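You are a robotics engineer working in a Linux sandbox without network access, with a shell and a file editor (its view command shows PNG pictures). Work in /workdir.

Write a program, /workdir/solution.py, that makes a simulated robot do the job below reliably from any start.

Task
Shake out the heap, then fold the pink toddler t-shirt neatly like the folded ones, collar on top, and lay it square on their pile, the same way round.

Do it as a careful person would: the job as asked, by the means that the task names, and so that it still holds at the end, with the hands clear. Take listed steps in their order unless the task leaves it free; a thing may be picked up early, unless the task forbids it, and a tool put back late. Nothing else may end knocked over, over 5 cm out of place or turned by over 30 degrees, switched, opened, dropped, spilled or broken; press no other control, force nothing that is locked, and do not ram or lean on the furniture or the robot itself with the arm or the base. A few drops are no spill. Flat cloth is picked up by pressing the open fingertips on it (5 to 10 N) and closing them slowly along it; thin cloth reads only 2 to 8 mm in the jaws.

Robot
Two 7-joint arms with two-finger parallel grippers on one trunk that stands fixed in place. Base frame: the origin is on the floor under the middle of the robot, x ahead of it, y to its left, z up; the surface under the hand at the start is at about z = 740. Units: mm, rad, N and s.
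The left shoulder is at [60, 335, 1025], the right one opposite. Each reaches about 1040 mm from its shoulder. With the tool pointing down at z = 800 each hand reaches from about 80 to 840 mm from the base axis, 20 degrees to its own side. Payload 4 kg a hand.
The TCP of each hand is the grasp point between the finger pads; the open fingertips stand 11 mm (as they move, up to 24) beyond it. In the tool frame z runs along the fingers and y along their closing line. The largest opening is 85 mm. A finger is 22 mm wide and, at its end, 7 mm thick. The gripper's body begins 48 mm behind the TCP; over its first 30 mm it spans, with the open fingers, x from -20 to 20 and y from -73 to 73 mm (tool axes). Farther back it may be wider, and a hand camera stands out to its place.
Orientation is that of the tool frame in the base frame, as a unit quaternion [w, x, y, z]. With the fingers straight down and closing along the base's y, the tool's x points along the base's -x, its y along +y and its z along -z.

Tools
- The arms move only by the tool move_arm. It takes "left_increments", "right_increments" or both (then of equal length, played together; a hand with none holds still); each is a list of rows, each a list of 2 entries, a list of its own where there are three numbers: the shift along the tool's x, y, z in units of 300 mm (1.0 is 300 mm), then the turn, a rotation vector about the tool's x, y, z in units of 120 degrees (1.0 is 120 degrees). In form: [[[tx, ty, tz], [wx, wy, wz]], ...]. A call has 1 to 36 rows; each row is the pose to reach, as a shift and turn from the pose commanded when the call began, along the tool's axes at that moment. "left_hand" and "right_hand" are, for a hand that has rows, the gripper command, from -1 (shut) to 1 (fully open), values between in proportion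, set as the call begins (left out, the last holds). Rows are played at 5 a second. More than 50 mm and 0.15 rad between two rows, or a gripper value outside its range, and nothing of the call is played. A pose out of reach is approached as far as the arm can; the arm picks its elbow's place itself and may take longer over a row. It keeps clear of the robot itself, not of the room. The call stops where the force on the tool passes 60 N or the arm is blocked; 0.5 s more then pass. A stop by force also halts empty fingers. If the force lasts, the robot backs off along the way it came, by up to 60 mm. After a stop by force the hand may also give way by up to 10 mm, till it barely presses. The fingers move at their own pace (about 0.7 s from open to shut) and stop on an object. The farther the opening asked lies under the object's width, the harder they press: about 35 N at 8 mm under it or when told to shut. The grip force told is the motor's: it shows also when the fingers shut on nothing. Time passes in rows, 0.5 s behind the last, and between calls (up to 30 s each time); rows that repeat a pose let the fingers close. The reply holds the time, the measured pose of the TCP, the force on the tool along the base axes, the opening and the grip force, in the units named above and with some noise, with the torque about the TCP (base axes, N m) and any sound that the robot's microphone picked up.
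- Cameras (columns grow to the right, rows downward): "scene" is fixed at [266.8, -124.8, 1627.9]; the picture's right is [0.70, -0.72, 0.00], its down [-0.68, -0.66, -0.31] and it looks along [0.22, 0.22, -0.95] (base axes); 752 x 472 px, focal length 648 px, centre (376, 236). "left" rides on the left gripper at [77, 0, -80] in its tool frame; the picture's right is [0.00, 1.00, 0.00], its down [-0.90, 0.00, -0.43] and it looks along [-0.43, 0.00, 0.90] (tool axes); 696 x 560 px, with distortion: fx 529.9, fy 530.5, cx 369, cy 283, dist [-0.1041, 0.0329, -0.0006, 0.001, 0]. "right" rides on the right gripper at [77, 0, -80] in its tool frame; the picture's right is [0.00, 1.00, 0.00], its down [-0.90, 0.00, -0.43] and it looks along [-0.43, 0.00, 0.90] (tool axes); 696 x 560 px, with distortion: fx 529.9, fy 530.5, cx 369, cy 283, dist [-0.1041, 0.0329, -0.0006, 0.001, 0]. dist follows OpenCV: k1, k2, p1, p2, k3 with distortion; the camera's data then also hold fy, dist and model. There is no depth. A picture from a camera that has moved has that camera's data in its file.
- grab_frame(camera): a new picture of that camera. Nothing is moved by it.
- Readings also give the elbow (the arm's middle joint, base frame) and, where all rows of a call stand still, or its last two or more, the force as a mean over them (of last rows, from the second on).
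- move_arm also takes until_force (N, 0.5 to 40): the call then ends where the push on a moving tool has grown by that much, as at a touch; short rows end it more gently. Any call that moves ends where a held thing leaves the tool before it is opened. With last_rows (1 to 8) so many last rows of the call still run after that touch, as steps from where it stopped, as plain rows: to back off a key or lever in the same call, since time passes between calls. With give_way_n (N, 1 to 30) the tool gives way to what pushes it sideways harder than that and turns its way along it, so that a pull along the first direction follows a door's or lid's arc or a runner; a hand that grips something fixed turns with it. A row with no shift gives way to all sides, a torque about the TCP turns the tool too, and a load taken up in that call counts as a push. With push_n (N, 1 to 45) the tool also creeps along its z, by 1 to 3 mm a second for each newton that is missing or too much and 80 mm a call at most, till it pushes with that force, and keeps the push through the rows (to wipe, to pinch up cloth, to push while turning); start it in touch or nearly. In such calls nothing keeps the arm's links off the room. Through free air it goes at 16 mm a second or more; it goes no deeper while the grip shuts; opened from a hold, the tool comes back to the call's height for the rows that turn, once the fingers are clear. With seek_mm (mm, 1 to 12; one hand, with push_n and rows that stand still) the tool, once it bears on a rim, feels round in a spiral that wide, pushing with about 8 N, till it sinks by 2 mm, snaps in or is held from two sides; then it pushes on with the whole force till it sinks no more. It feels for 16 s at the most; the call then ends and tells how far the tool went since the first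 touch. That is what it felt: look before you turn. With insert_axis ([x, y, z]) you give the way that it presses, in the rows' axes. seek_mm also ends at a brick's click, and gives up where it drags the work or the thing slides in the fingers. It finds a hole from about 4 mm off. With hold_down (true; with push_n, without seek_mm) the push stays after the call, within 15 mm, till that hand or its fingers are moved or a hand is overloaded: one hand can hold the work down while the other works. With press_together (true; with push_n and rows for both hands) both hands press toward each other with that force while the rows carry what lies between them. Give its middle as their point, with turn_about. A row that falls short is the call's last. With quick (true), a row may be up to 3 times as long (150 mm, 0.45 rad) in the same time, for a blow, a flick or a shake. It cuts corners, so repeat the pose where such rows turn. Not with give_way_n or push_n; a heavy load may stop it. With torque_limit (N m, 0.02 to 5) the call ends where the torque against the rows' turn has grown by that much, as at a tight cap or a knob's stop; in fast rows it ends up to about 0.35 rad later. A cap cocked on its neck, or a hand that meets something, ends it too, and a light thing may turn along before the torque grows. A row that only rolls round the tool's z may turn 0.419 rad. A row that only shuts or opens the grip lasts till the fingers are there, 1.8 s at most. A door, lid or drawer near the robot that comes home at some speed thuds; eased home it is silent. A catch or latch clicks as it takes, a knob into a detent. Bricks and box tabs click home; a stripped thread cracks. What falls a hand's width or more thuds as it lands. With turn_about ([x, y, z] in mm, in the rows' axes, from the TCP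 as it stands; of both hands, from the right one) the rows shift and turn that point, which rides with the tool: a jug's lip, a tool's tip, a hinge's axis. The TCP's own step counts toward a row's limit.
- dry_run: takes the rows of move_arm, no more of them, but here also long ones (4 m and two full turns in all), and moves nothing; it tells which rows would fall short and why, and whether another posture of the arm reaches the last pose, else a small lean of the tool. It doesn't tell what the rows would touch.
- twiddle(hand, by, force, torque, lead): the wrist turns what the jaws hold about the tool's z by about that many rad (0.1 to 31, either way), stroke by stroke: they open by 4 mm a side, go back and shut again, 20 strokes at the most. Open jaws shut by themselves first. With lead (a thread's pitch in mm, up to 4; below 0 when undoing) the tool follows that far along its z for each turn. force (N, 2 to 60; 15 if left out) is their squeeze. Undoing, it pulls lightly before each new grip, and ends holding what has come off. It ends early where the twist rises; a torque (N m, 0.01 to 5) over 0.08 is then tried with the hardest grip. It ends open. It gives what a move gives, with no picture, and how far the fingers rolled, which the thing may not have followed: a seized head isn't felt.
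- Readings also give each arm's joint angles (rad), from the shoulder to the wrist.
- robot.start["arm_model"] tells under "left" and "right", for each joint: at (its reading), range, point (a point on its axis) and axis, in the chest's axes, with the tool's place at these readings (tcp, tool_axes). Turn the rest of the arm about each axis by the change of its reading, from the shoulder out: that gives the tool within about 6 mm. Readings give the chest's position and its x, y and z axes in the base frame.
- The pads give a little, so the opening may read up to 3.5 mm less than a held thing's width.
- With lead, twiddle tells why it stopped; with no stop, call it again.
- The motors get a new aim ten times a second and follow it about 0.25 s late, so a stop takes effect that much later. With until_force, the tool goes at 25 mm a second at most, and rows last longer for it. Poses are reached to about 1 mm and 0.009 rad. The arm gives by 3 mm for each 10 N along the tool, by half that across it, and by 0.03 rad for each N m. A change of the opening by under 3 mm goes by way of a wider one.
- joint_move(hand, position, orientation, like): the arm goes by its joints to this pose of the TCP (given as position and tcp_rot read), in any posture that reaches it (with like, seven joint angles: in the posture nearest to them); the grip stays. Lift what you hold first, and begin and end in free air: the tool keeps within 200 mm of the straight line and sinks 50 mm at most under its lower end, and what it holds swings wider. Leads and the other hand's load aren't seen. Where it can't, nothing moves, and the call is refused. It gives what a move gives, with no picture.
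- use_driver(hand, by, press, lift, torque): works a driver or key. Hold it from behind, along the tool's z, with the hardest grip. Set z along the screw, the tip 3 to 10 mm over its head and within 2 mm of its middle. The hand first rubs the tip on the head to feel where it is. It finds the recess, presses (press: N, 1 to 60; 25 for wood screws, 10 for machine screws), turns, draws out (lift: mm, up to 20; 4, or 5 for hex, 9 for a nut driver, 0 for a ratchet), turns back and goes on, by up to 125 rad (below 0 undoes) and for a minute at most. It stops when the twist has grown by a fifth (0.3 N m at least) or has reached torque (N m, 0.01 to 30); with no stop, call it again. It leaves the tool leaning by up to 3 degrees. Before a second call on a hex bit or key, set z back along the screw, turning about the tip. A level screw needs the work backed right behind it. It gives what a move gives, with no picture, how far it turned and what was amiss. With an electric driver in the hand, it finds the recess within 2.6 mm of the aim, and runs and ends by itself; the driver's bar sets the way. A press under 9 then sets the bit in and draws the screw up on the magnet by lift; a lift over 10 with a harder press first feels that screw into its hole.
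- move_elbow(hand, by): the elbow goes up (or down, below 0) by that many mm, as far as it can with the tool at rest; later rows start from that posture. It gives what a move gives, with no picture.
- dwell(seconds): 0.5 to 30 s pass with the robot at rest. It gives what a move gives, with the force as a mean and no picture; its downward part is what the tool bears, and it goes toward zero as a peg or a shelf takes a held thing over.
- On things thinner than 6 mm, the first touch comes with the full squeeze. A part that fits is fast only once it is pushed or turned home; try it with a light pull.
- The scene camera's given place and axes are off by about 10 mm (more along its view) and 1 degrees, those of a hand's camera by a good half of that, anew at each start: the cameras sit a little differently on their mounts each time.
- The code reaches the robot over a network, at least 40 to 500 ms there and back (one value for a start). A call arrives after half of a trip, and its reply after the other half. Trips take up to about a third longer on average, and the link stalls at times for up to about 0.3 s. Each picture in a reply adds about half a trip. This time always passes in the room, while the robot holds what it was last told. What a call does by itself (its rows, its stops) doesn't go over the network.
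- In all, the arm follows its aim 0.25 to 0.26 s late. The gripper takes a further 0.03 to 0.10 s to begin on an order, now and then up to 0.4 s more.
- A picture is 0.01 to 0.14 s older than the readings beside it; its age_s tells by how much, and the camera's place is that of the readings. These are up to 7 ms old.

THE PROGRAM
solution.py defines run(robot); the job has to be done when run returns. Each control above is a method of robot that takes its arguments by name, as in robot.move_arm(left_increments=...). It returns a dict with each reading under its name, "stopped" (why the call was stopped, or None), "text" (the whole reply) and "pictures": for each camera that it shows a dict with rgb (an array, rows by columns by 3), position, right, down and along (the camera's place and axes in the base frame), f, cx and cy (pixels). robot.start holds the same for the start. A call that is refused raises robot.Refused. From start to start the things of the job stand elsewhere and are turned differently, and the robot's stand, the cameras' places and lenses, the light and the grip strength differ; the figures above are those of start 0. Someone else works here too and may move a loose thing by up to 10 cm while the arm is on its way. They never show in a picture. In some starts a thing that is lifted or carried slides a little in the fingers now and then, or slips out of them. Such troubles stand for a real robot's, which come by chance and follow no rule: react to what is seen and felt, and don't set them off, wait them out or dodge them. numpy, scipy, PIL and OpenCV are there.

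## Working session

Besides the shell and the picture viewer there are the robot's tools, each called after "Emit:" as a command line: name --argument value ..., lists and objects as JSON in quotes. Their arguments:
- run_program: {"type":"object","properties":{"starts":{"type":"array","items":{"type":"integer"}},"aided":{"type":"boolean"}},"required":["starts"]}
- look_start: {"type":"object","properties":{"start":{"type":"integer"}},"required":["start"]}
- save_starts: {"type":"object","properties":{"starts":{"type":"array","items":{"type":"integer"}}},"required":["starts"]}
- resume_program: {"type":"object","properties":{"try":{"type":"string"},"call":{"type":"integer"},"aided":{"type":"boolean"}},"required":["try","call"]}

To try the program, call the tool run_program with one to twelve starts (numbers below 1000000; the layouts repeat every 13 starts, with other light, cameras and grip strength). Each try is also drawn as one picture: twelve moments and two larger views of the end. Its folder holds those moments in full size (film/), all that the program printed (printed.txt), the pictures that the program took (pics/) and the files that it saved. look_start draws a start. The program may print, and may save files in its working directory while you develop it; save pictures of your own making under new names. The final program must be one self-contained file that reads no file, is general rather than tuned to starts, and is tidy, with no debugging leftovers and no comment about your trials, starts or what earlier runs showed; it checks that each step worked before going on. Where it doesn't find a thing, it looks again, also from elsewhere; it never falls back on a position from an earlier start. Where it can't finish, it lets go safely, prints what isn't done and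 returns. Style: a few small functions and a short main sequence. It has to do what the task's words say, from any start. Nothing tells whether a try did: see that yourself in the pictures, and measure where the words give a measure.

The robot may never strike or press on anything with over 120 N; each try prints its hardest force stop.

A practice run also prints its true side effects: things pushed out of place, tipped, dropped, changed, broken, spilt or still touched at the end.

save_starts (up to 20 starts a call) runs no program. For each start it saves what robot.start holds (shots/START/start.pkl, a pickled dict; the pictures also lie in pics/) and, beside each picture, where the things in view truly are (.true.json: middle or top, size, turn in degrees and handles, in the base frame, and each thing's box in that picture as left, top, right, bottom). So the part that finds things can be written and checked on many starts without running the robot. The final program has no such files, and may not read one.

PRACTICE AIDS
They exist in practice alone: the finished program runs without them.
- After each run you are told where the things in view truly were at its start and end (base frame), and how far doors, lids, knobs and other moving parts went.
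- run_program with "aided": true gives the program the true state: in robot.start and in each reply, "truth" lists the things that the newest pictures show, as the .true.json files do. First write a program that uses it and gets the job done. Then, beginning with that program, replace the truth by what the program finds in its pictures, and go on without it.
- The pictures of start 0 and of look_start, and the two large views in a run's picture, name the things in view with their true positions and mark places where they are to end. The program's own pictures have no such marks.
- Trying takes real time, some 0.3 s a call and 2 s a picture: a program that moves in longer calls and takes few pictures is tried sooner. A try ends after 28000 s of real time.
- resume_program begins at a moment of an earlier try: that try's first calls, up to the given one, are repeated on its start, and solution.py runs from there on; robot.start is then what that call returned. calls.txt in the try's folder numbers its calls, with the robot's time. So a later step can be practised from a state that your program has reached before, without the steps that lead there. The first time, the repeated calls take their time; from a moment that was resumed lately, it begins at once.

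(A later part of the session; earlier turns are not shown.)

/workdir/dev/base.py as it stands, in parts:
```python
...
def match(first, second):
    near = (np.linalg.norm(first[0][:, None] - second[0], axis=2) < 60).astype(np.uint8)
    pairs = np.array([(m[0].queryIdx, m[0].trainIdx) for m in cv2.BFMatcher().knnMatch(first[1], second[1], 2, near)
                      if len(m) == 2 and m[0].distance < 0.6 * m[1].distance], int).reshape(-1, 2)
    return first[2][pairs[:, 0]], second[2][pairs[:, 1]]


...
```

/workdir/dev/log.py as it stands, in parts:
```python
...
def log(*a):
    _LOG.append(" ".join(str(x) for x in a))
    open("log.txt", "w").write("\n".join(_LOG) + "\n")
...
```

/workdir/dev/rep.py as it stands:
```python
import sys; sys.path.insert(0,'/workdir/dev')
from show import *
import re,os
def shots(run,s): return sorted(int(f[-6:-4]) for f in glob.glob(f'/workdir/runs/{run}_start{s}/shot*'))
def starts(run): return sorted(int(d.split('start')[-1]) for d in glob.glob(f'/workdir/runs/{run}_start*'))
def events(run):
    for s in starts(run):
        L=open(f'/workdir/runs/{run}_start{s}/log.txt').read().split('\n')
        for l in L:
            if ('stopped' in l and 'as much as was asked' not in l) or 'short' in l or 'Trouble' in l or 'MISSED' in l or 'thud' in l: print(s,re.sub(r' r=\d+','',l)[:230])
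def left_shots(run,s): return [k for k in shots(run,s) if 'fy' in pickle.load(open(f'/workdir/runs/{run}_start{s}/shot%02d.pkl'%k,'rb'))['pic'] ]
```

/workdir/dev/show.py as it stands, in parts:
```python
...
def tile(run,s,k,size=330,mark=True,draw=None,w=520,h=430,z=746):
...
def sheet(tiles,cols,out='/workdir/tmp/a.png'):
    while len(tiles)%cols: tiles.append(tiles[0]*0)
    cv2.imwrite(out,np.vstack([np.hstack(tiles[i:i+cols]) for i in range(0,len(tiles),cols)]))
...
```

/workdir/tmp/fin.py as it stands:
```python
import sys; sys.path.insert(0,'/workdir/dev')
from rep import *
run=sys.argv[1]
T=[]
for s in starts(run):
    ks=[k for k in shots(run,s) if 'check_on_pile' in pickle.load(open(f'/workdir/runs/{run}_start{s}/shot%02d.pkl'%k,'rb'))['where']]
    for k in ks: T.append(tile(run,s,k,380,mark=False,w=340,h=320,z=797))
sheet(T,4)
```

Emit:
run_program --starts '[1029,1039,1007,1009,1023,26,27,29,30,31,33,36]' --aided true

```text
start 1029: the program ran to its end; ended at 885 s after 408 calls; force stops 0; side effects: none; picture: runs/013_start1029/film.png
truly, at the start (base frame, mm): pink toddler t-shirt middle [527.0, -32.0, 761.0], its own corners (two of the hem, then the upper outer ends) [[443.0, -15.0, 743.0], [456.0, -92.0, 743.0], [529.0, -113.0, 741.0], [527.0, 48.0, 741.0]], the middle of its top edge [555.0, -76.0, 741.0], 25% lying open; folded toddler t-shirt middle [627.0, 361.0, 776.0], turned -57.0 degrees; folded toddler t-shirt middle [631.0, 369.0, 756.0], turned -60.0 degrees; shirt board middle [629.0, 368.0, 743.0], turned -59.0 degrees
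truly, at the end (base frame, mm): pink toddler t-shirt middle [617.0, 356.0, 798.0], its own corners (two of the hem, then the upper outer ends) [[604.0, 470.0, 748.0], [721.0, 375.0, 797.0], [592.0, 367.0, 795.0], [636.0, 336.0, 791.0]], the middle of its top edge [700.0, 397.0, 791.0], 31% lying open; folded toddler t-shirt middle [627.0, 361.0, 776.0], turned -57.0 degrees; folded toddler t-shirt middle [631.0, 369.0, 756.0], turned -60.0 degrees
Trouble: the folded shirt is untidy
Trouble: the shirt is not square on the pile
Not done: the shirt does not lie neatly folded on the pile.

start 1039: the program ran to its end; ended at 919 s after 414 calls; force stops 0; side effects: none; picture: runs/013_start1039/film.png
truly, at the start (base frame, mm): pink toddler t-shirt middle [525.0, -39.0, 759.0], its own corners (two of the hem, then the upper outer ends) [[522.0, -58.0, 741.0], [438.0, 0.0, 749.0], [485.0, -33.0, 750.0], [617.0, -79.0, 741.0]], the middle of its top edge [494.0, 75.0, 742.0], 32% lying open; folded toddler t-shirt middle [531.0, 375.0, 776.0], turned -75.0 degrees; folded toddler t-shirt middle [539.0, 387.0, 756.0], turned -78.0 degrees; shirt board middle [535.0, 382.0, 743.0], turned -76.0 degrees
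truly, at the end (base frame, mm): pink toddler t-shirt middle [586.0, -135.0, 745.0], its own corners (two of the hem, then the upper outer ends) [[459.0, -307.0, 751.0], [674.0, -309.0, 742.0], [701.0, -78.0, 741.0], [467.0, -25.0, 756.0]], the middle of its top edge [589.0, 15.0, 750.0], 84% lying open
Trouble: the shirt would not lie flat
Not done: the shirt does not lie neatly folded on the pile.

start 1007: the program ran to its end; ended at 276 s after 132 calls; force stops 0; side effects: none; picture: runs/013_start1007/film.png
truly, at the start (base frame, mm): pink toddler t-shirt middle [528.0, -38.0, 759.0], its own corners (two of the hem, then the upper outer ends) [[528.0, -57.0, 741.0], [436.0, -12.0, 749.0], [488.0, -38.0, 750.0], [625.0, -64.0, 741.0]], the middle of its top edge [480.0, 70.0, 742.0], 32% lying open; folded toddler t-shirt middle [660.0, 306.0, 776.0], turned -70.0 degrees; folded toddler t-shirt middle [666.0, 318.0, 756.0], turned -73.0 degrees; shirt board middle [663.0, 313.0, 743.0], turned -71.0 degrees
truly, at the end (base frame, mm): pink toddler t-shirt middle [651.0, 316.0, 797.0], its own corners (two of the hem, then the upper outer ends) [[678.0, 428.0, 762.0], [749.0, 308.0, 797.0], [656.0, 352.0, 795.0], [692.0, 284.0, 795.0]], the middle of its top edge [737.0, 326.0, 791.0], 29% lying open; folded toddler t-shirt middle [660.0, 306.0, 776.0], turned -70.0 degrees; folded toddler t-shirt middle [666.0, 318.0, 756.0], turned -73.0 degrees; shirt board middle [663.0, 313.0, 743.0], turned -71.0 degrees
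The shirt lies folded on the pile.

start 1009: the program ran to its end; ended at 288 s after 138 calls; force stops 0; side effects: none; picture: runs/013_start1009/film.png
truly, at the start (base frame, mm): pink toddler t-shirt middle [540.0, -17.0, 759.0], its own corners (two of the hem, then the upper outer ends) [[558.0, -22.0, 741.0], [491.0, -99.0, 749.0], [529.0, -56.0, 750.0], [590.0, 70.0, 741.0]], the middle of its top edge [423.0, -35.0, 742.0], 32% lying open; folded toddler t-shirt middle [523.0, 421.0, 776.0], turned -86.0 degrees; folded toddler t-shirt middle [532.0, 427.0, 756.0], turned -89.0 degrees; shirt board middle [528.0, 427.0, 743.0], turned -87.0 degrees
truly, at the end (base frame, mm): pink toddler t-shirt middle [519.0, 422.0, 800.0], its own corners (two of the hem, then the upper outer ends) [[592.0, 510.0, 801.0], [609.0, 377.0, 799.0], [520.0, 452.0, 802.0], [536.0, 380.0, 795.0]], the middle of its top edge [604.0, 421.0, 791.0], 27% lying open; folded toddler t-shirt middle [522.0, 421.0, 776.0], turned -86.0 degrees; folded toddler t-shirt middle [532.0, 427.0, 756.0], turned -89.0 degrees; shirt board middle [528.0, 427.0, 743.0], turned -87.0 degrees
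The shirt lies folded on the pile.

start 1023: the program ran to its end; ended at 515 s after 237 calls; force stops 0; side effects: none; picture: runs/013_start1023/film.png
truly, at the start (base frame, mm): pink toddler t-shirt middle [506.0, -22.0, 761.0], its own corners (two of the hem, then the upper outer ends) [[552.0, 50.0, 743.0], [476.0, 66.0, 743.0], [430.0, 6.0, 741.0], [581.0, -51.0, 741.0]], the middle of its top edge [455.0, -33.0, 741.0], 25% lying open; folded toddler t-shirt middle [524.0, 349.0, 776.0], turned -69.0 degrees; folded toddler t-shirt middle [530.0, 361.0, 756.0], turned -71.0 degrees; shirt board middle [527.0, 356.0, 743.0], turned -70.0 degrees
truly, at the end (base frame, mm): pink toddler t-shirt middle [520.0, 351.0, 799.0], its own corners (two of the hem, then the upper outer ends) [[574.0, 446.0, 795.0], [608.0, 333.0, 797.0], [496.0, 391.0, 800.0], [536.0, 323.0, 791.0]], the middle of its top edge [599.0, 387.0, 791.0], 29% lying open; folded toddler t-shirt middle [524.0, 349.0, 776.0], turned -69.0 degrees; folded toddler t-shirt middle [530.0, 361.0, 756.0], turned -71.0 degrees; shirt board middle [527.0, 356.0, 743.0], turned -70.0 degrees
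The shirt lies folded on the pile.

start 26: the program ran to its end; ended at 343 s after 166 calls; force stops 0; side effects: none; picture: runs/013_start26/film.png
truly, at the start (base frame, mm): pink toddler t-shirt middle [502.0, -29.0, 759.0], its own corners (two of the hem, then the upper outer ends) [[484.0, -30.0, 741.0], [522.0, 65.0, 749.0], [499.0, 11.0, 750.0], [483.0, -128.0, 741.0]], the middle of its top edge [607.0, 26.0, 742.0], 32% lying open; folded toddler t-shirt middle [628.0, 321.0, 776.0], turned -103.0 degrees; folded toddler t-shirt middle [637.0, 315.0, 756.0], turned -106.0 degrees; shirt board middle [635.0, 325.0, 743.0], turned -104.0 degrees
truly, at the end (base frame, mm): pink toddler t-shirt middle [621.0, 329.0, 799.0], its own corners (two of the hem, then the upper outer ends) [[709.0, 362.0, 792.0], [692.0, 229.0, 784.0], [634.0, 364.0, 800.0], [641.0, 275.0, 792.0]], the middle of its top edge [703.0, 295.0, 791.0], 29% lying open; folded toddler t-shirt middle [628.0, 321.0, 776.0], turned -103.0 degrees; folded toddler t-shirt middle [636.0, 315.0, 756.0], turned -106.0 degrees; shirt board middle [635.0, 325.0, 743.0], turned -104.0 degrees
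The shirt lies folded on the pile.

start 27: the program ran to its end; ended at 708 s after 295 calls; force stops 0; side effects: none; picture: runs/013_start27/film.png
truly, at the start (base frame, mm): pink toddler t-shirt middle [514.0, -8.0, 761.0], its own corners (two of the hem, then the upper outer ends) [[596.0, -28.0, 743.0], [587.0, 49.0, 743.0], [515.0, 74.0, 741.0], [511.0, -88.0, 741.0]], the middle of its top edge [487.0, 37.0, 741.0], 25% lying open; folded toddler t-shirt middle [625.0, 374.0, 776.0], turned -65.0 degrees; folded toddler t-shirt middle [630.0, 386.0, 756.0], turned -68.0 degrees; shirt board middle [628.0, 381.0, 743.0], turned -67.0 degrees
truly, at the end (base frame, mm): pink toddler t-shirt middle [614.0, 371.0, 798.0], its own corners (two of the hem, then the upper outer ends) [[641.0, 489.0, 782.0], [716.0, 379.0, 799.0], [594.0, 386.0, 799.0], [628.0, 353.0, 791.0]], the middle of its top edge [692.0, 401.0, 793.0], 29% lying open; folded toddler t-shirt middle [625.0, 374.0, 776.0], turned -65.0 degrees; folded toddler t-shirt middle [630.0, 386.0, 756.0], turned -68.0 degrees; shirt board middle [628.0, 381.0, 743.0], turned -67.0 degrees
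The shirt lies folded on the pile.

start 29: the program ran to its end; ended at 547 s after 231 calls; force stops 0; side effects: none; picture: runs/013_start29/film.png
truly, at the start (base frame, mm): pink toddler t-shirt middle [500.0, -21.0, 759.0], its own corners (two of the hem, then the upper outer ends) [[483.0, -15.0, 741.0], [554.0, 57.0, 749.0], [513.0, 17.0, 750.0], [445.0, -105.0, 741.0]], the middle of its top edge [618.0, -11.0, 742.0], 32% lying open; folded toddler t-shirt middle [537.0, 327.0, 776.0], turned -62.0 degrees; folded toddler t-shirt middle [541.0, 337.0, 756.0], turned -64.0 degrees; shirt board middle [539.0, 334.0, 743.0], turned -63.0 degrees
truly, at the end (base frame, mm): pink toddler t-shirt middle [534.0, 326.0, 799.0], its own corners (two of the hem, then the upper outer ends) [[577.0, 437.0, 785.0], [643.0, 306.0, 798.0], [530.0, 351.0, 795.0], [569.0, 300.0, 791.0]], the middle of its top edge [604.0, 362.0, 792.0], 28% lying open; folded toddler t-shirt middle [537.0, 327.0, 776.0], turned -62.0 degrees; folded toddler t-shirt middle [541.0, 337.0, 756.0], turned -64.0 degrees; shirt board middle [539.0, 334.0, 743.0], turned -63.0 degrees
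The shirt lies folded on the pile.

start 30: the program ran to its end; ended at 319 s after 160 calls; force stops 0; side effects: none; picture: runs/013_start30/film.png
truly, at the start (base frame, mm): pink toddler t-shirt middle [518.0, -34.0, 761.0], its own corners (two of the hem, then the upper outer ends) [[461.0, 29.0, 743.0], [426.0, -41.0, 743.0], [472.0, -101.0, 741.0], [565.0, 31.0, 741.0]], the middle of its top edge [516.0, -86.0, 741.0], 25% lying open; folded toddler t-shirt middle [651.0, 356.0, 776.0], turned -103.0 degrees; folded toddler t-shirt middle [659.0, 350.0, 756.0], turned -105.0 degrees
truly, at the end (base frame, mm): pink toddler t-shirt middle [649.0, 356.0, 800.0], its own corners (two of the hem, then the upper outer ends) [[749.0, 420.0, 787.0], [724.0, 297.0, 795.0], [649.0, 365.0, 807.0], [654.0, 348.0, 791.0]], the middle of its top edge [723.0, 323.0, 792.0], 30% lying open; folded toddler t-shirt middle [650.0, 356.0, 776.0], turned -103.0 degrees; folded toddler t-shirt middle [659.0, 350.0, 756.0], turned -105.0 degrees; shirt board middle [657.0, 360.0, 743.0], turned -104.0 degrees
The shirt lies folded on the pile.

start 31: the program ran to its end; ended at 905 s after 443 calls; force stops 0; side effects: none; picture: runs/013_start31/film.png
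truly, at the start (base frame, mm): pink toddler t-shirt middle [530.0, -29.0, 761.0], its own corners (two of the hem, then the upper outer ends) [[445.0, -37.0, 743.0], [479.0, -107.0, 743.0], [555.0, -107.0, 741.0], [507.0, 47.0, 741.0]], the middle of its top edge [570.0, -63.0, 741.0], 24% lying open; folded toddler t-shirt middle [552.0, 305.0, 776.0], turned -70.0 degrees; folded toddler t-shirt middle [559.0, 317.0, 756.0], turned -72.0 degrees; shirt board middle [555.0, 311.0, 743.0], turned -71.0 degrees
truly, at the end (base frame, mm): pink toddler t-shirt middle [592.0, -138.0, 750.0], its own corners (two of the hem, then the upper outer ends) [[594.0, -300.0, 742.0], [570.0, -303.0, 746.0], [569.0, -22.0, 769.0], [580.0, -111.0, 741.0]], the middle of its top edge [651.0, 20.0, 745.0], 64% lying open
Trouble: the folded shirt is untidy
While spreading: the hands would meet
While spreading: the hands would meet
While spreading: the hands would meet
Trouble: the shirt would not lie flat
Not done: the shirt does not lie neatly folded on the pile.

start 33: the program ran to its end; ended at 313 s after 153 calls; force stops 0; side effects: none; picture: runs/013_start33/film.png
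truly, at the start (base frame, mm): pink toddler t-shirt middle [533.0, -14.0, 761.0], its own corners (two of the hem, then the upper outer ends) [[507.0, -95.0, 743.0], [584.0, -91.0, 743.0], [614.0, -21.0, 741.0], [453.0, -5.0, 741.0]], the middle of its top edge [579.0, 9.0, 741.0], 24% lying open
truly, at the end (base frame, mm): pink toddler t-shirt middle [590.0, 456.0, 798.0], its own corners (two of the hem, then the upper outer ends) [[584.0, 569.0, 742.0], [699.0, 463.0, 798.0], [574.0, 470.0, 802.0], [603.0, 473.0, 791.0]], the middle of its top edge [670.0, 491.0, 791.0], 30% lying open; folded toddler t-shirt middle [598.0, 450.0, 776.0], turned -61.0 degrees; folded toddler t-shirt middle [602.0, 460.0, 756.0], turned -63.0 degrees; shirt board middle [600.0, 457.0, 743.0], turned -62.0 degrees
The shirt lies folded on the pile.

start 36: the program ran to its end; ended at 792 s after 348 calls; force stops 0; side effects: none; picture: runs/013_start36/film.png
truly, at the start (base frame, mm): pink toddler t-shirt middle [500.0, -22.0, 759.0], its own corners (two of the hem, then the upper outer ends) [[483.0, -16.0, 741.0], [552.0, 59.0, 749.0], [512.0, 17.0, 750.0], [447.0, -108.0, 741.0]], the middle of its top edge [618.0, -8.0, 742.0], 32% lying open; folded toddler t-shirt middle [544.0, 453.0, 776.0], turned -84.0 degrees; folded toddler t-shirt middle [554.0, 460.0, 756.0], turned -86.0 degrees; shirt board middle [549.0, 458.0, 743.0], turned -85.0 degrees
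truly, at the end (base frame, mm): pink toddler t-shirt middle [543.0, 461.0, 801.0], its own corners (two of the hem, then the upper outer ends) [[616.0, 547.0, 784.0], [634.0, 392.0, 797.0], [542.0, 478.0, 809.0], [557.0, 448.0, 794.0]], the middle of its top edge [621.0, 455.0, 791.0], 28% lying open; folded toddler t-shirt middle [544.0, 453.0, 776.0], turned -84.0 degrees; folded toddler t-shirt middle [554.0, 460.0, 756.0], turned -86.0 degrees; shirt board middle [549.0, 458.0, 743.0], turned -85.0 degrees
While spreading: the cloth slipped out of the fingers
Trouble: the sides lie crooked
The shirt lies folded on the pile.
```

```bash
cd /workdir; cat > tmp/sum.sh <<'E'
for d in runs/$1_start*; do echo "== $d"; grep -E "^area|shot|PRINT|^first|^strip|^packet|^final|MISSED" $d/log.txt | awk '/shot[0-9]/{match($0,/shot[0-9]+/); sh=substr($0,RSTART+4,2); next} {print sh, $0}' | sed -E "s/^([0-9]+) area ([0-9]+)[.0-9]* hem (None|\[[^]]*\]) share ([.0-9]+) front (.)[a-z]+ \[('[a-z]+', )*'?([a-z]*)'?\]/\7>\1:\2,\4\5/; s/MISSED/MISS/" | cut -c1-100 | tr '\n' '|'; echo; done
E
bash tmp/sum.sh 013; python3 tmp/fin.py 013
```

```text
== runs/013_start1007
>05:301,0F|one>06:402,0F|tips>08:696,0.73F|hem>09:934,1.0T|shoulders>10:954,1.0F|11 first side [85. 85. 84. 82. 83.] 0.99|12 strip [155. 348.] [155. 154. 153. 150. 149.] [ 0.  0.  0.  0. -0.]|15 packet [667. -56.] 5 [157. 173.] 0.93|16 packet [654. 321.] 25 [168. 179.] 0.87|16 final [13.  3.] 6 1021|16 PRINT The shirt lies folded on the pile.|
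== runs/013_start1009
>05:305,0F|one>06:437,0T|tips>07:847,0.74T|hem>08:901,0.97T|shoulders>09:944,1.0F|10 first side [87. 86. 84. 81. 79.] 1.0|11 strip [167. 347.] [166. 165. 161. 153. 151.] [ 0. -0. -2. -4. -6.]|14 packet [666. -81.] 0 [164. 174.] 0.93|15 packet [525. 419.] 10 [160. 183.] 0.87|15 final [-2.  7.] 8 880|15 PRINT The shirt lies folded on the pile.|
== runs/013_start1023
>05:235,0F|one>06:417,0F|tips>07:599,0F|tips>08:566,0.46F|hem>09:753,0.64T|tips>10:475,0T|one>11:432,0F|tips>12:652,0F|tips>13:651,0.66F|hem>14:902,1.0T|shoulders>15:921,1.0F|16 first side [84. 84. 84. 78. 75.] 1.0|17 strip [167. 346.] [164. 166. 165. 155. 151.] [-0. -0. -0. -2. -4.]|20 packet [676. -73.] 4 [165. 175.] 0.93|21 packet [531. 351.] 28 [174. 175.] 0.87|21 final [-0.  8.] 8 1018|21 PRINT The shirt lies folded on the pile.|
== runs/013_start1029
>05:231,0F|one>06:403,0F|tips>09:661,0T|tips>12:686,0.73F|hem>13:912,1.0F|shoulders>14:947,1.0F|15 first side [85. 82. 79. 78. 80.] 1.0|16 strip [160. 346.] [160. 159. 155. 152. 149.] [ 0.  0.  0.  0. -0.]|19 packet [675. -70.] 1 [163. 172.] 0.94|20 packet [628. 375.] 36 [187. 181.] 0.83|20 PRINT Trouble: the folded shirt is untidy|>22:337,0T|middle>23:327,0F|one>24:375,0F|tips>26:654,0F|tips>29:658,0.66F|hem>30:297,0F|tips>31:315,0F|one>32:342,0.48F|32 MISS ['right']|hem>34:453,0F|tips>36:654,0.73F|hem>39:886,0.99T|shoulders>40:927,0.95F|41 first side [84. 80. 74. 71. 68.] 1.0|42 strip [174. 348.] [174. 172. 164. 157. 149.] [-0. -0. -1. -0. -0.]|45 packet [691. -86.] 1 [169. 180.] 0.93|46 packet [624. 369.] 43 [185. 177.] 0.85|46 final [11.  2.] 12 1000|46 PRINT Trouble: the shirt is not square on the pile|46 PRINT Not done: the shirt does not lie neatly folded on the pile.|
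== runs/013_start1039
>05:301,0F|one>06:400,0F|tips>07:694,0.73F|hem>08:883,0.99F|shoulders>09:946,1.0T|hem>10:889,1.0F|shoulders>11:945,1.0T|hem>12:891,1.0F|shoulders>13:943,1.0T|tips>14:678,0F|tips>15:643,0.69F|one>16:361,0F|tips>17:580,0.64F|hem>18:854,0.92F|shoulders>19:905,0.92T|hem>20:880,1.0F|shoulders>21:939,0.93T|hem>22:921,0.91F|shoulders>23:939,0.93T|tips>24:642,0F|tips>25:649,0.72F|one>26:374,0F|tips>27:573,0.61F|27 PRINT Trouble: the shirt would not lie flat|27 PRINT Not done: the shirt does not lie neatly folded on the pile.|
== runs/013_start26
>05:304,0F|one>06:439,0F|tips>09:702,0F|tips>12:640,0.61F|hem>15:877,1.0T|shoulders>16:935,1.0F|17 first side [91. 89. 85. 80. 77.] 1.0|18 strip [164. 344.] [163. 161. 156. 150. 147.] [ 0. -1. -3. -6. -8.]|21 packet [679. -59.] 2 [164. 175.] 0.94|22 packet [630. 331.] -14 [171. 180.] 0.88|22 final [7. 2.] 0 873|22 PRINT The shirt lies folded on the pile.|
== runs/013_start27
>05:233,0F|one>06:418,0T|tips>07:497,0T|tips>08:685,0.69F|hem>09:904,1.0F|shoulders>10:912,0.84F|shoulders>11:913,0.84F|shoulders>12:893,0.81F|hem>13:919,0.99F|tips>15:499,0F|one>16:486,0T|tips>18:721,0.73T|hem>19:878,1.0T|shoulders>20:931,1.0F|21 first side [73. 77. 77. 77. 76.] 1.0|22 strip [166. 347.] [161. 165. 165. 160. 159.] [-1. -0. -0. -1. -3.]|25 packet [681. -85.] 2 [165. 172.] 0.94|26 packet [622. 375.] 31 [173. 176.] 0.89|26 final [3. 0.] 7 1004|26 PRINT The shirt lies folded on the pile.|
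== runs/013_start29
>05:304,0F|one>06:447,0F|tips>07:328,0F|tips>08:531,0F|tips>09:754,0F|one>10:525,0F|tips>12:681,0F|tips>14:661,0.72F|hem>15:894,0.97T|shoulders>16:934,1.0F|17 first side [81. 82. 83. 82. 81.] 1.0|18 strip [158. 345.] [156. 158. 156. 153. 152.] [ 1.  0. -1. -2. -3.]|21 packet [669. -69.] 5 [160. 178.] 0.93|22 packet [536. 329.] 28 [178. 171.] 0.87|22 final [3. 2.] 1 823|22 PRINT The shirt lies folded on the pile.|
== runs/013_start30
>05:232,0F|one>06:494,0F|tips>09:622,0T|tips>11:688,0.71F|hem>13:889,1.0F|shoulders>14:937,1.0F|15 first side [75. 74. 73. 74. 76.] 1.0|16 strip [163. 345.] [162. 162. 159. 156. 156.] [ 0. -0.  1.  2.  1.]|19 packet [675. -75.] -2 [162. 177.] 0.93|20 packet [653. 352.] -10 [183. 175.] 0.86|20 final [-2.  4.] 4 1065|20 PRINT The shirt lies folded on the pile.|
== runs/013_start31
>05:232,0F|one>06:496,0T|tips>07:689,0T|tips>08:656,0.7F|hem>09:916,0.99F|shoulders>10:935,1.0F|11 first side [75. 74. 73. 73. 75.] 1.0|12 strip [171. 346.] [170. 165. 161. 155. 151.] [-1.  1.  1.  2.  2.]|15 packet [672. -84.] 1 [175. 174.] 0.93|16 packet [550. 307.] 19 [196. 176.] 0.84|16 PRINT Trouble: the folded shirt is untidy|>18:349,0T|middle>19:287,0F|one>20:372,0F|tips>21:424,0F|tips>22:579,0.41T|hem>23:682,0.6F|tips>24:544,0F|one>25:383,0F|tips>26:477,0F|tips>27:705,0.58T|27 PRINT While spreading: the hands would meet|hem>28:705,0.59T|28 PRINT While spreading: the hands would meet|hem>29:705,0.58F|29 PRINT While spreading: the hands would meet|hem>30:705,0.59T|tips>31:471,0.4T|one>32:376,0F|tips>33:551,0.49F|hem>34:654,0.6T|tips>35:482,0.4T|35 PRINT Trouble: the shirt would not lie flat|35 PRINT Not done: the shirt does not lie neatly folded on the pile.|
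== runs/013_start33
>05:234,0F|one>06:572,0T|tips>07:682,0T|tips>08:649,0.66F|hem>09:904,1.0F|shoulders>10:936,1.0F|11 first side [82. 78. 76. 76. 77.] 1.0|12 strip [165. 348.] [165. 161. 157. 154. 152.] [0. 1. 2. 4. 4.]|15 packet [672. -72.] 2 [163. 174.] 0.92|16 packet [594. 463.] 35 [173. 179.] 0.87|16 final [14.  5.] 7 1011|16 PRINT The shirt lies folded on the pile.|
== runs/013_start36
>05:307,0F|one>06:425,0F|tips>07:346,0F|07 PRINT While spreading: the cloth slipped out of the fingers|tips>08:245,0F|one>09:416,0F|tips>10:540,0F|tips>11:367,0F|tips>12:521,0T|one>13:366,0F|tips>14:697,0.72F|hem>15:855,0.97T|shoulders>16:922,0.99F|17 first side [90. 92. 90. 85. 80.] 1.0|18 strip [163. 345.] [162. 161. 157. 149. 143.] [-0.  1. -2. -4. -7.]|18 PRINT Trouble: the sides lie crooked|>19:515,0F|middle>20:340,0F|one>21:374,0F|tips>22:504,0F|tips>23:542,0.4F|hem>24:847,0.9T|shoulders>25:913,0.98F|26 first side [89. 90. 90. 88. 86.] 0.99|27 strip [170. 349.] [168. 166. 159. 153. 147.] [-0.  2.  2.  3.  2.]|30 packet [673. -51.] 8 [167. 173.] 0.91|31 packet [546. 459.] 11 [171. 180.] 0.85|31 final [4. 7.] 6 710|31 PRINT The shirt lies folded on the pile.|
```

View /workdir/tmp/a.png

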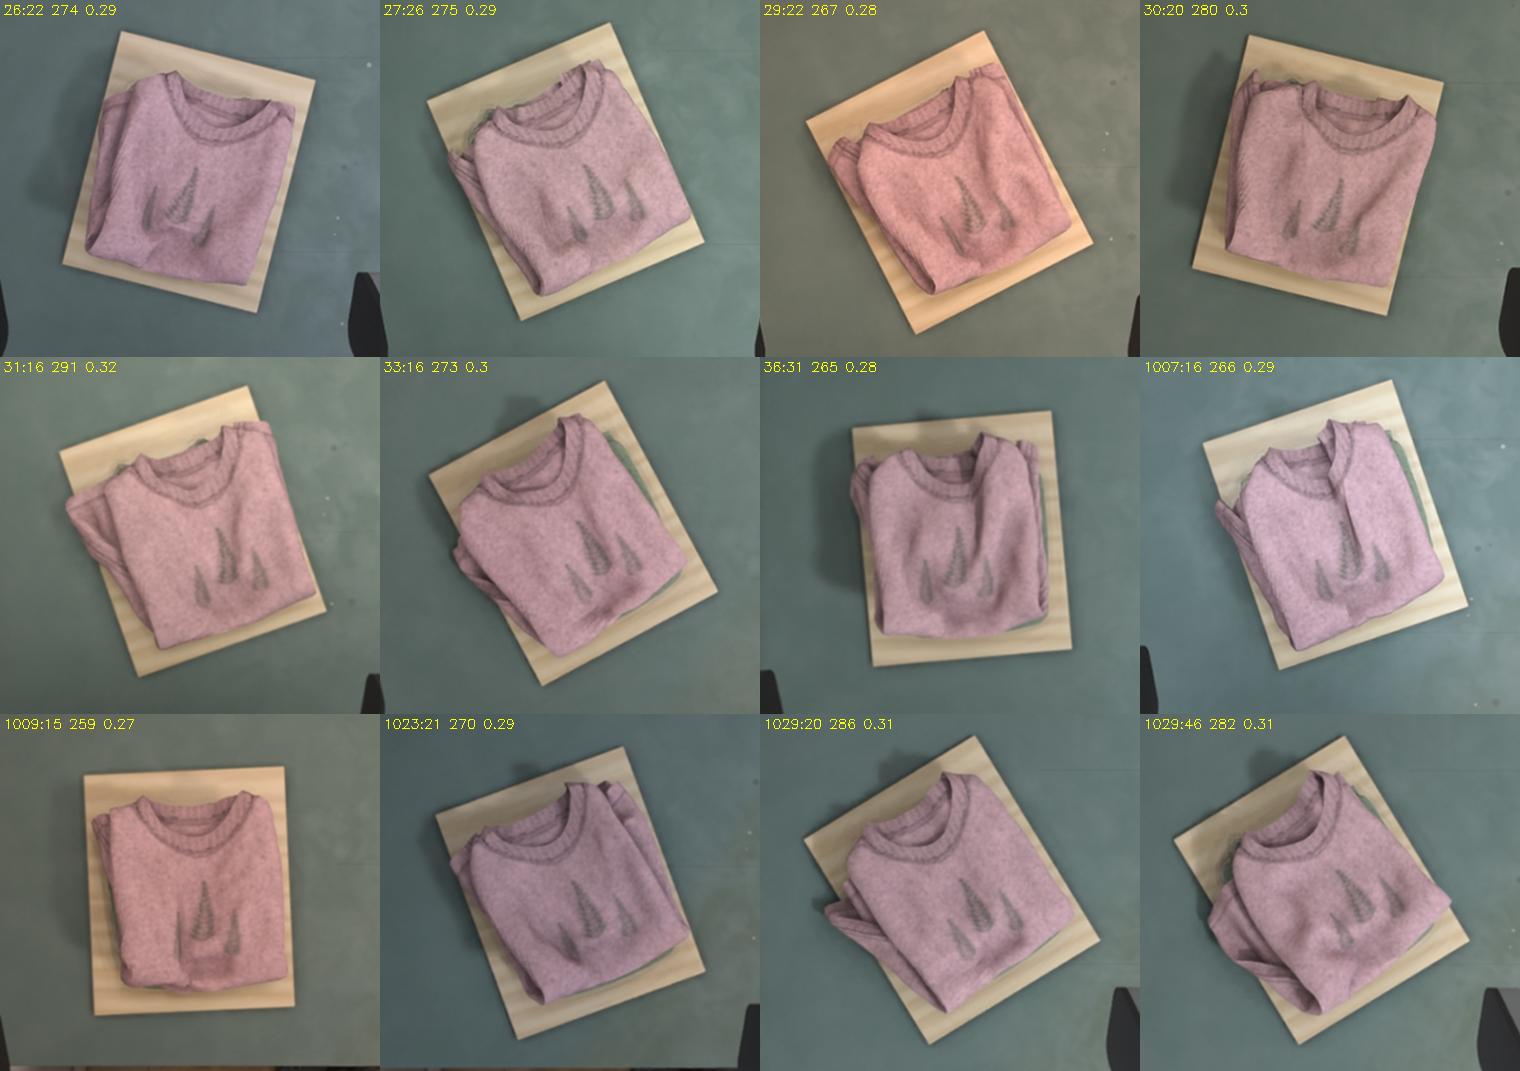

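```bash
cd /workdir && for r in 005_start0 006_start0 007_start0 008_start0 009_start0; do echo "== $r: $(grep -oE '^def [a-z_]+' runs/$r/solution.py | cut -c5- | tail -22 | tr '\n' ' ')"; done; for r in 007_start0 008_start0; do echo "=== $r"; awk '/^def (stack|onto|tow|lay_on|put_on|carry_to|turn_over|place)/{p=1} /^def (run|log|check)/{p=0} p' runs/$r/solution.py | head -60; done
```

```text
== 005_start0: down pink ext pinch shake side_look print run 
== 006_start0: project rays features match calibrate snap survey look hand_spheres clearance grip_poses pinch shake let_go corner_spot hang_by_one hang_by_two sharpest run log truth_of run 
== 007_start0: tips find_hem snap survey withdraw look hand_spheres clearance grip_poses pinch shake let_go corner_spot hang_by_one hang_by_two fold side_fold variant run log truth_of run 
== 008_start0: hand_spheres clearance grip_poses pinch shake let_go corner_spot hang_by_one hang_by_two by_hand hang_by_tips hang_by_hem hang_by_shoulders fold side_fold half_fold transfer variant run log truth_of run 
== 009_start0: grip_poses pinch shake let_go corner_spot hang_by_one hang_by_two by_hand handy hang_by_tips hang_by_hem hang_by_shoulders fold side_fold half_fold tow transfer variant run log truth_of run 
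=== 007_start0
=== 008_start0
```

```bash
cd /workdir && cat > tmp/s1.py <<'E'
import sys; sys.path.insert(0,'/workdir/dev')
from rep import *
L=[(1039,8),(1039,9),(1039,11),(1039,19),(1039,21),(27,9),(27,10),(27,11),(27,12),(27,13),(29,6),(29,7),(29,8),(29,9),(1029,29),(1029,30),(31,22),(31,23),(31,27),(31,33),(1023,7),(1023,8),(1023,9),(36,17),(36,18)]
sheet([tile('013',s,k,320,w=560,h=480) for s,k in L],5)
E
python3 tmp/s1.py
```

```text
(no output)
```

View /workdir/tmp/a.png

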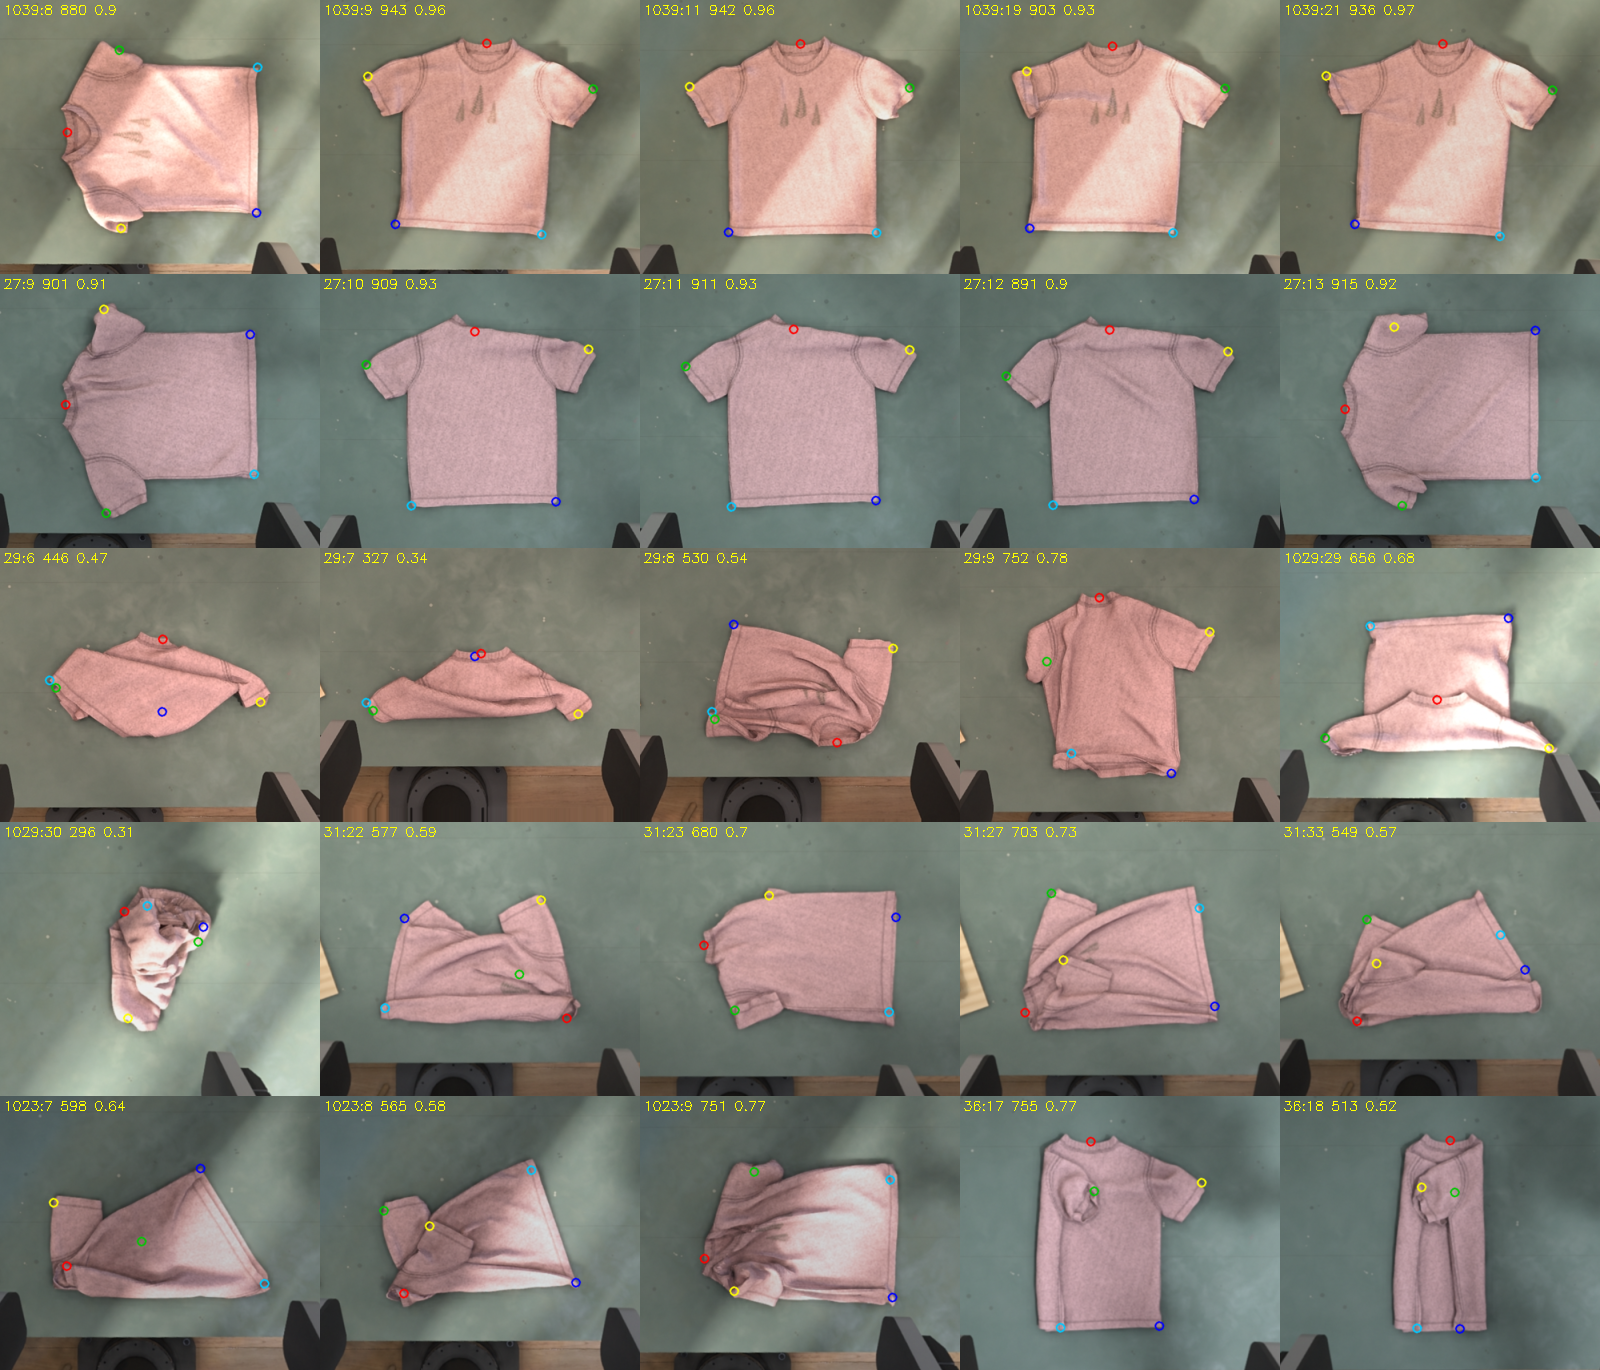

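```bash
cd /workdir && awk '/^def transfer/{p=1} /^def (run|log|check)/{p=0} p' runs/008_start0/solution.py | head -60; grep -n -A24 "shot29" runs/013_start1029/log.txt | sed -E 's/ r=[0-9]+//' | cut -c1-170; grep -n -B1 -A1 "turn_over<\|tow_onto<" runs/013_start1029/calls.txt | head; grep "pinch<turn_over" runs/013_start{1029,31,33,26}/log.txt | cut -c1-100; sed -n 140,160p runs/013_start1029/calls.txt | cut -c1-150
```

```text
def transfer(arms, frame, mask, pile):
    uv = frame.of(points_of(mask))
    v = reach_of(uv, 1, -1, 0, 30)
    u = (reach_of(uv, 0, 1, v + 30) + reach_of(uv, 0, -1, v + 30)) / 2
    turn = wrap(bearing(pile.along) - bearing(frame.along)) - 180
    if not pinch(arms, {"left": frame.at([u, v + V["edge"]])}, {"left": frame.along}, turn, V["topen"]):
        return
    arms.carry([{"left": np.r_[frame.at([u, v + dv]), TABLE + z]} for dv, z in ((15, 60), (70, 150), (100, 260))], step=25)
    start = np.r_[pile.at([0, 130]), PILE_TOP + 215]
    arms.carry([{"left": arms.tip("left") + (start - arms.tip("left")) * part} for part in (0.25, 0.5, 0.75, 1)], turn)
    arms.robot.grab_frame(camera="scene")
    arms.carry([{"left": np.r_[pile.at([0, s]), PILE_TOP + z]} for s, z in ((130, 160), (90, 150), (20, 90), (-45, 30), (-84, 14))], lean=pile.along * V["roll"], step=15)
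    let_go(arms, ["left"], 30)
    arms.move({"left": [arms.shifted("left", *(-25 * pile.along), 25)]}, step=15)


def variant(robot):
    table = {628: 0, 625: 1, 627: 2, 537: 3, 651: 4, 552: 5, 660: 6, 598: 7, 522: 8, 524: 9, 544: 10, 570: 11}
    x = max((t for t in robot.start["truth"] if "folded" in t["name"]), key=lambda t: t["centre"][2])["centre"][0] if any("folded" in t["name"] for t in robot.start["truth"]) else 0
    return table.get(int(x), int(robot.start["left_position"][0]) % 12)


255:#226 shirt<spread<fold_and_stack shot29 (0.68, [[671.0, -196.0, 746.0], [657.0, 46.0, 742.0], [461.0, 125.0, 747.0], [443.0, -267.0, 754.0]], [528.0, -71.0, 746.0], 7
256-area 658.05 hem [668.0, -74.0] share 0.66 front False ['middle', 'one', 'tips', 'tips']
257-pinch {'left': [658.0, 33.0, 764.0, 273.0, 0.0, 0.0], 'right': [672.0, -181.0, 764.0, -87.0, 0.0, 0.0]} 68
258-#227 pinch<hang_by_two t=484.6 | l [661, 33, 846] F[-1.1, 0.3, -0.1] w28.1 e247 | r [671, -179, 848] F[0.4, -0.1, -0.6] w27.6 e-402 
259-#228 pinch<hang_by_two t=486.0 
260-#229 pinch<hang_by_two t=490.1 | l [660, 33, 770] F[-0.4, 0.5, -0.2] w28.1 e247 | r [671, -180, 770] F[-0.5, -0.2, -0.7] w27.6 e-408 
261-#230 press_and_close<pinch t=491.4 | l [661, 32, 766] F[-1.3, -0.1, 4.5] w28.4 e246 | r [672, -180, 766] F[-0.1, -0.3, 7.0] w27.8 e-406 
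262-#231 press_and_close<pinch t=492.7 | l [660, 32, 766] F[-1.8, -0.7, 4.4] w1.6 e246 | r [671, -180, 766] F[-1.8, -0.7, 6.7] w1.3 e-406 
263-#232 lift<hang_by_two t=496.4 | l [660, 33, 832] F[-0.6, -0.3, 0.1] w1.6 e246 | r [671, -182, 833] F[-0.1, -0.2, -0.7] w1.3 e-403 
264-#233 hang_by_two<open_further t=500.2 | l [666, -60, 1147] F[0.6, 1.3, -0.7] w1.6 e273 | r [464, -80, 1148] F[-0.3, -0.2, 0.1] w1.3 e-393 
265-#234 hang_by_two<open_further t=502.1 | l [683, -62, 1145] F[-2.9, -0.5, 0.0] w1.6 e277 | r [445, -80, 1149] F[2.9, -0.2, -0.7] w1.3 e-397 stopped in row 6 (left hand
266-#235 hang_by_two<open_further t=503.1 | l [681, -59, 1145] F[-2.0, 0.2, 0.0] w1.6 e275 | r [452, -76, 1147] F[1.3, 0.1, -0.4] w1.3 e-396 
267-#236 shake<hang_by_two t=505.2 | l [681, -59, 1147] F[-2.3, 0.7, 0.0] w1.6 e276 | r [451, -76, 1149] F[1.4, -0.2, -0.4] w1.3 e-370 
268-#237 hang_by_two<open_further t=507.1 | l [683, 95, 1116] F[-1.1, 0.6, -0.5] w1.6 e348 | r [451, 79, 1120] F[1.8, -0.6, -0.8] w1.3 e-268 
269-#238 hang_by_two<open_further t=510.4 | l [684, -285, 768] F[-1.6, 0.1, -0.3] w1.6 e130 | r [453, -297, 766] F[1.9, -0.2, -0.1] w1.3 e-515 
270-#239 let_go<hang_by_two t=511.7 | l [685, -285, 769] F[0.1, 0.2, 1.2] w35.2 e125 | r [453, -297, 767] F[0.5, 0.9, 3.0] w35.4 e-516 
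271-#240 let_go<hang_by_two t=513.9 | l [680, -224, 939] F[0.3, -0.1, 0.1] w34.4 e196 | r [458, -360, 942] F[0.1, -1.0, -0.1] w34.8 e-530 
272-#241 shirt<spread t=516.0 | l [516, -49, 1237] F[-0.5, -0.2, -0.8] w85.5 e227 | r [501, -480, 998] F[-0.1, 0.5, -0.1] w84.7 e-514 
273-#242 shirt<spread t=517.4 
274-#243 shirt<spread<fold_and_stack shot30 (0.31, [[656.0, -270.0, 765.0], [693.0, -172.0, 755.0], [630.0, -261.0, 741.0], [496.0, -138.0, 741.0]], [683.0, -132.0, 742.0
275-area 297.21 hem None share 0 front False ['middle', 'one', 'tips', 'tips', 'hem']
276-pinch {'left': [506.0, -130.0, 764.0, 220.0, 1.0, 1.0], 'right': [667.0, -270.0, 764.0, -169.0, 0.0, 0.0]} 94
277-#244 pinch<hang_by_two t=521.0 | l [510, -134, 848] F[0.3, 0.0, 0.0] w36.6 e143 | r [665, -269, 848] F[0.4, -0.4, 0.0] w36.3 e-423 
278-#245 pinch<hang_by_two t=522.4 
279-#246 pinch<hang_by_two t=526.3 | l [505, -130, 769] F[-0.3, 0.5, -0.9] w36.6 e139 | r [670, -269, 770] F[-0.9, -1.6, 0.5] w36.3 e-424 
runs/013_start1029/log.txt:#137 pinch<turn_over t=293.7 r=1771 | l [601, -73, 845] F[1.0, 0.2, -0.9]
runs/013_start1029/log.txt:#138 pinch<turn_over t=297.6 r=1787 | l [598, -73, 772] F[-0.5, 0.0, 2.6]
runs/013_start1029/log.txt:#393 pinch<turn_over t=840.8 r=5169 | l [609, -85, 844] F[0.7, -0.3, -0.3
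runs/013_start1029/log.txt:#394 pinch<turn_over t=842.1 r=5170 
runs/013_start1029/log.txt:#395 pinch<turn_over t=845.9 r=5178 | l [611, -88, 772] F[-0.2, 0.5, 4.0]
runs/013_start31/log.txt:#143 pinch<turn_over t=292.4 r=1628 | l [594, -87, 842] F[1.1, 0.9, -0.6] w
runs/013_start31/log.txt:#144 pinch<turn_over t=293.7 r=1629 
runs/013_start31/log.txt:#145 pinch<turn_over t=297.3 r=1639 | l [592, -84, 775] F[0.9, 0.5, 0.2] w3
runs/013_start33/log.txt:#140 pinch<turn_over t=277.2 r=1443 | l [590, -76, 846] F[0.3, -0.2, -0.2] 
runs/013_start33/log.txt:#141 pinch<turn_over t=278.5 r=1444 
runs/013_start33/log.txt:#142 pinch<turn_over t=282.4 r=1459 | l [597, -74, 772] F[-0.4, 0.2, 3.3] w
runs/013_start26/log.txt:#152 pinch<turn_over t=307.2 r=1582 | l [604, -60, 846] F[0.3, 0.5, 0.6] w3
runs/013_start26/log.txt:#153 pinch<turn_over t=308.7 r=1583 
runs/013_start26/log.txt:#154 pinch<turn_over t=312.6 r=1598 | l [603, -65, 771] F[-0.4, 0.9, 2.2] w
140 300.2 s move_arm
141 307.1 s move_arm
142 309.4 s move_arm
143 313.2 s move_arm
144 319.9 s move_arm
145 322.5 s move_arm
146 323.8 s move_arm
147 325.5 s move_arm
148 328.2 s move_arm
149 328.4 s grab_frame
150 330.4 s move_arm
151 331.9 s move_arm
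152 334.3 s move_arm
153 335.7 s dwell
154 335.9 s grab_frame
155 338.3 s move_arm
156 339.7 s dwell
157 339.9 s grab_frame
158 342.5 s move_arm
159 343.9 s dwell
160 346.1 s move_arm
```

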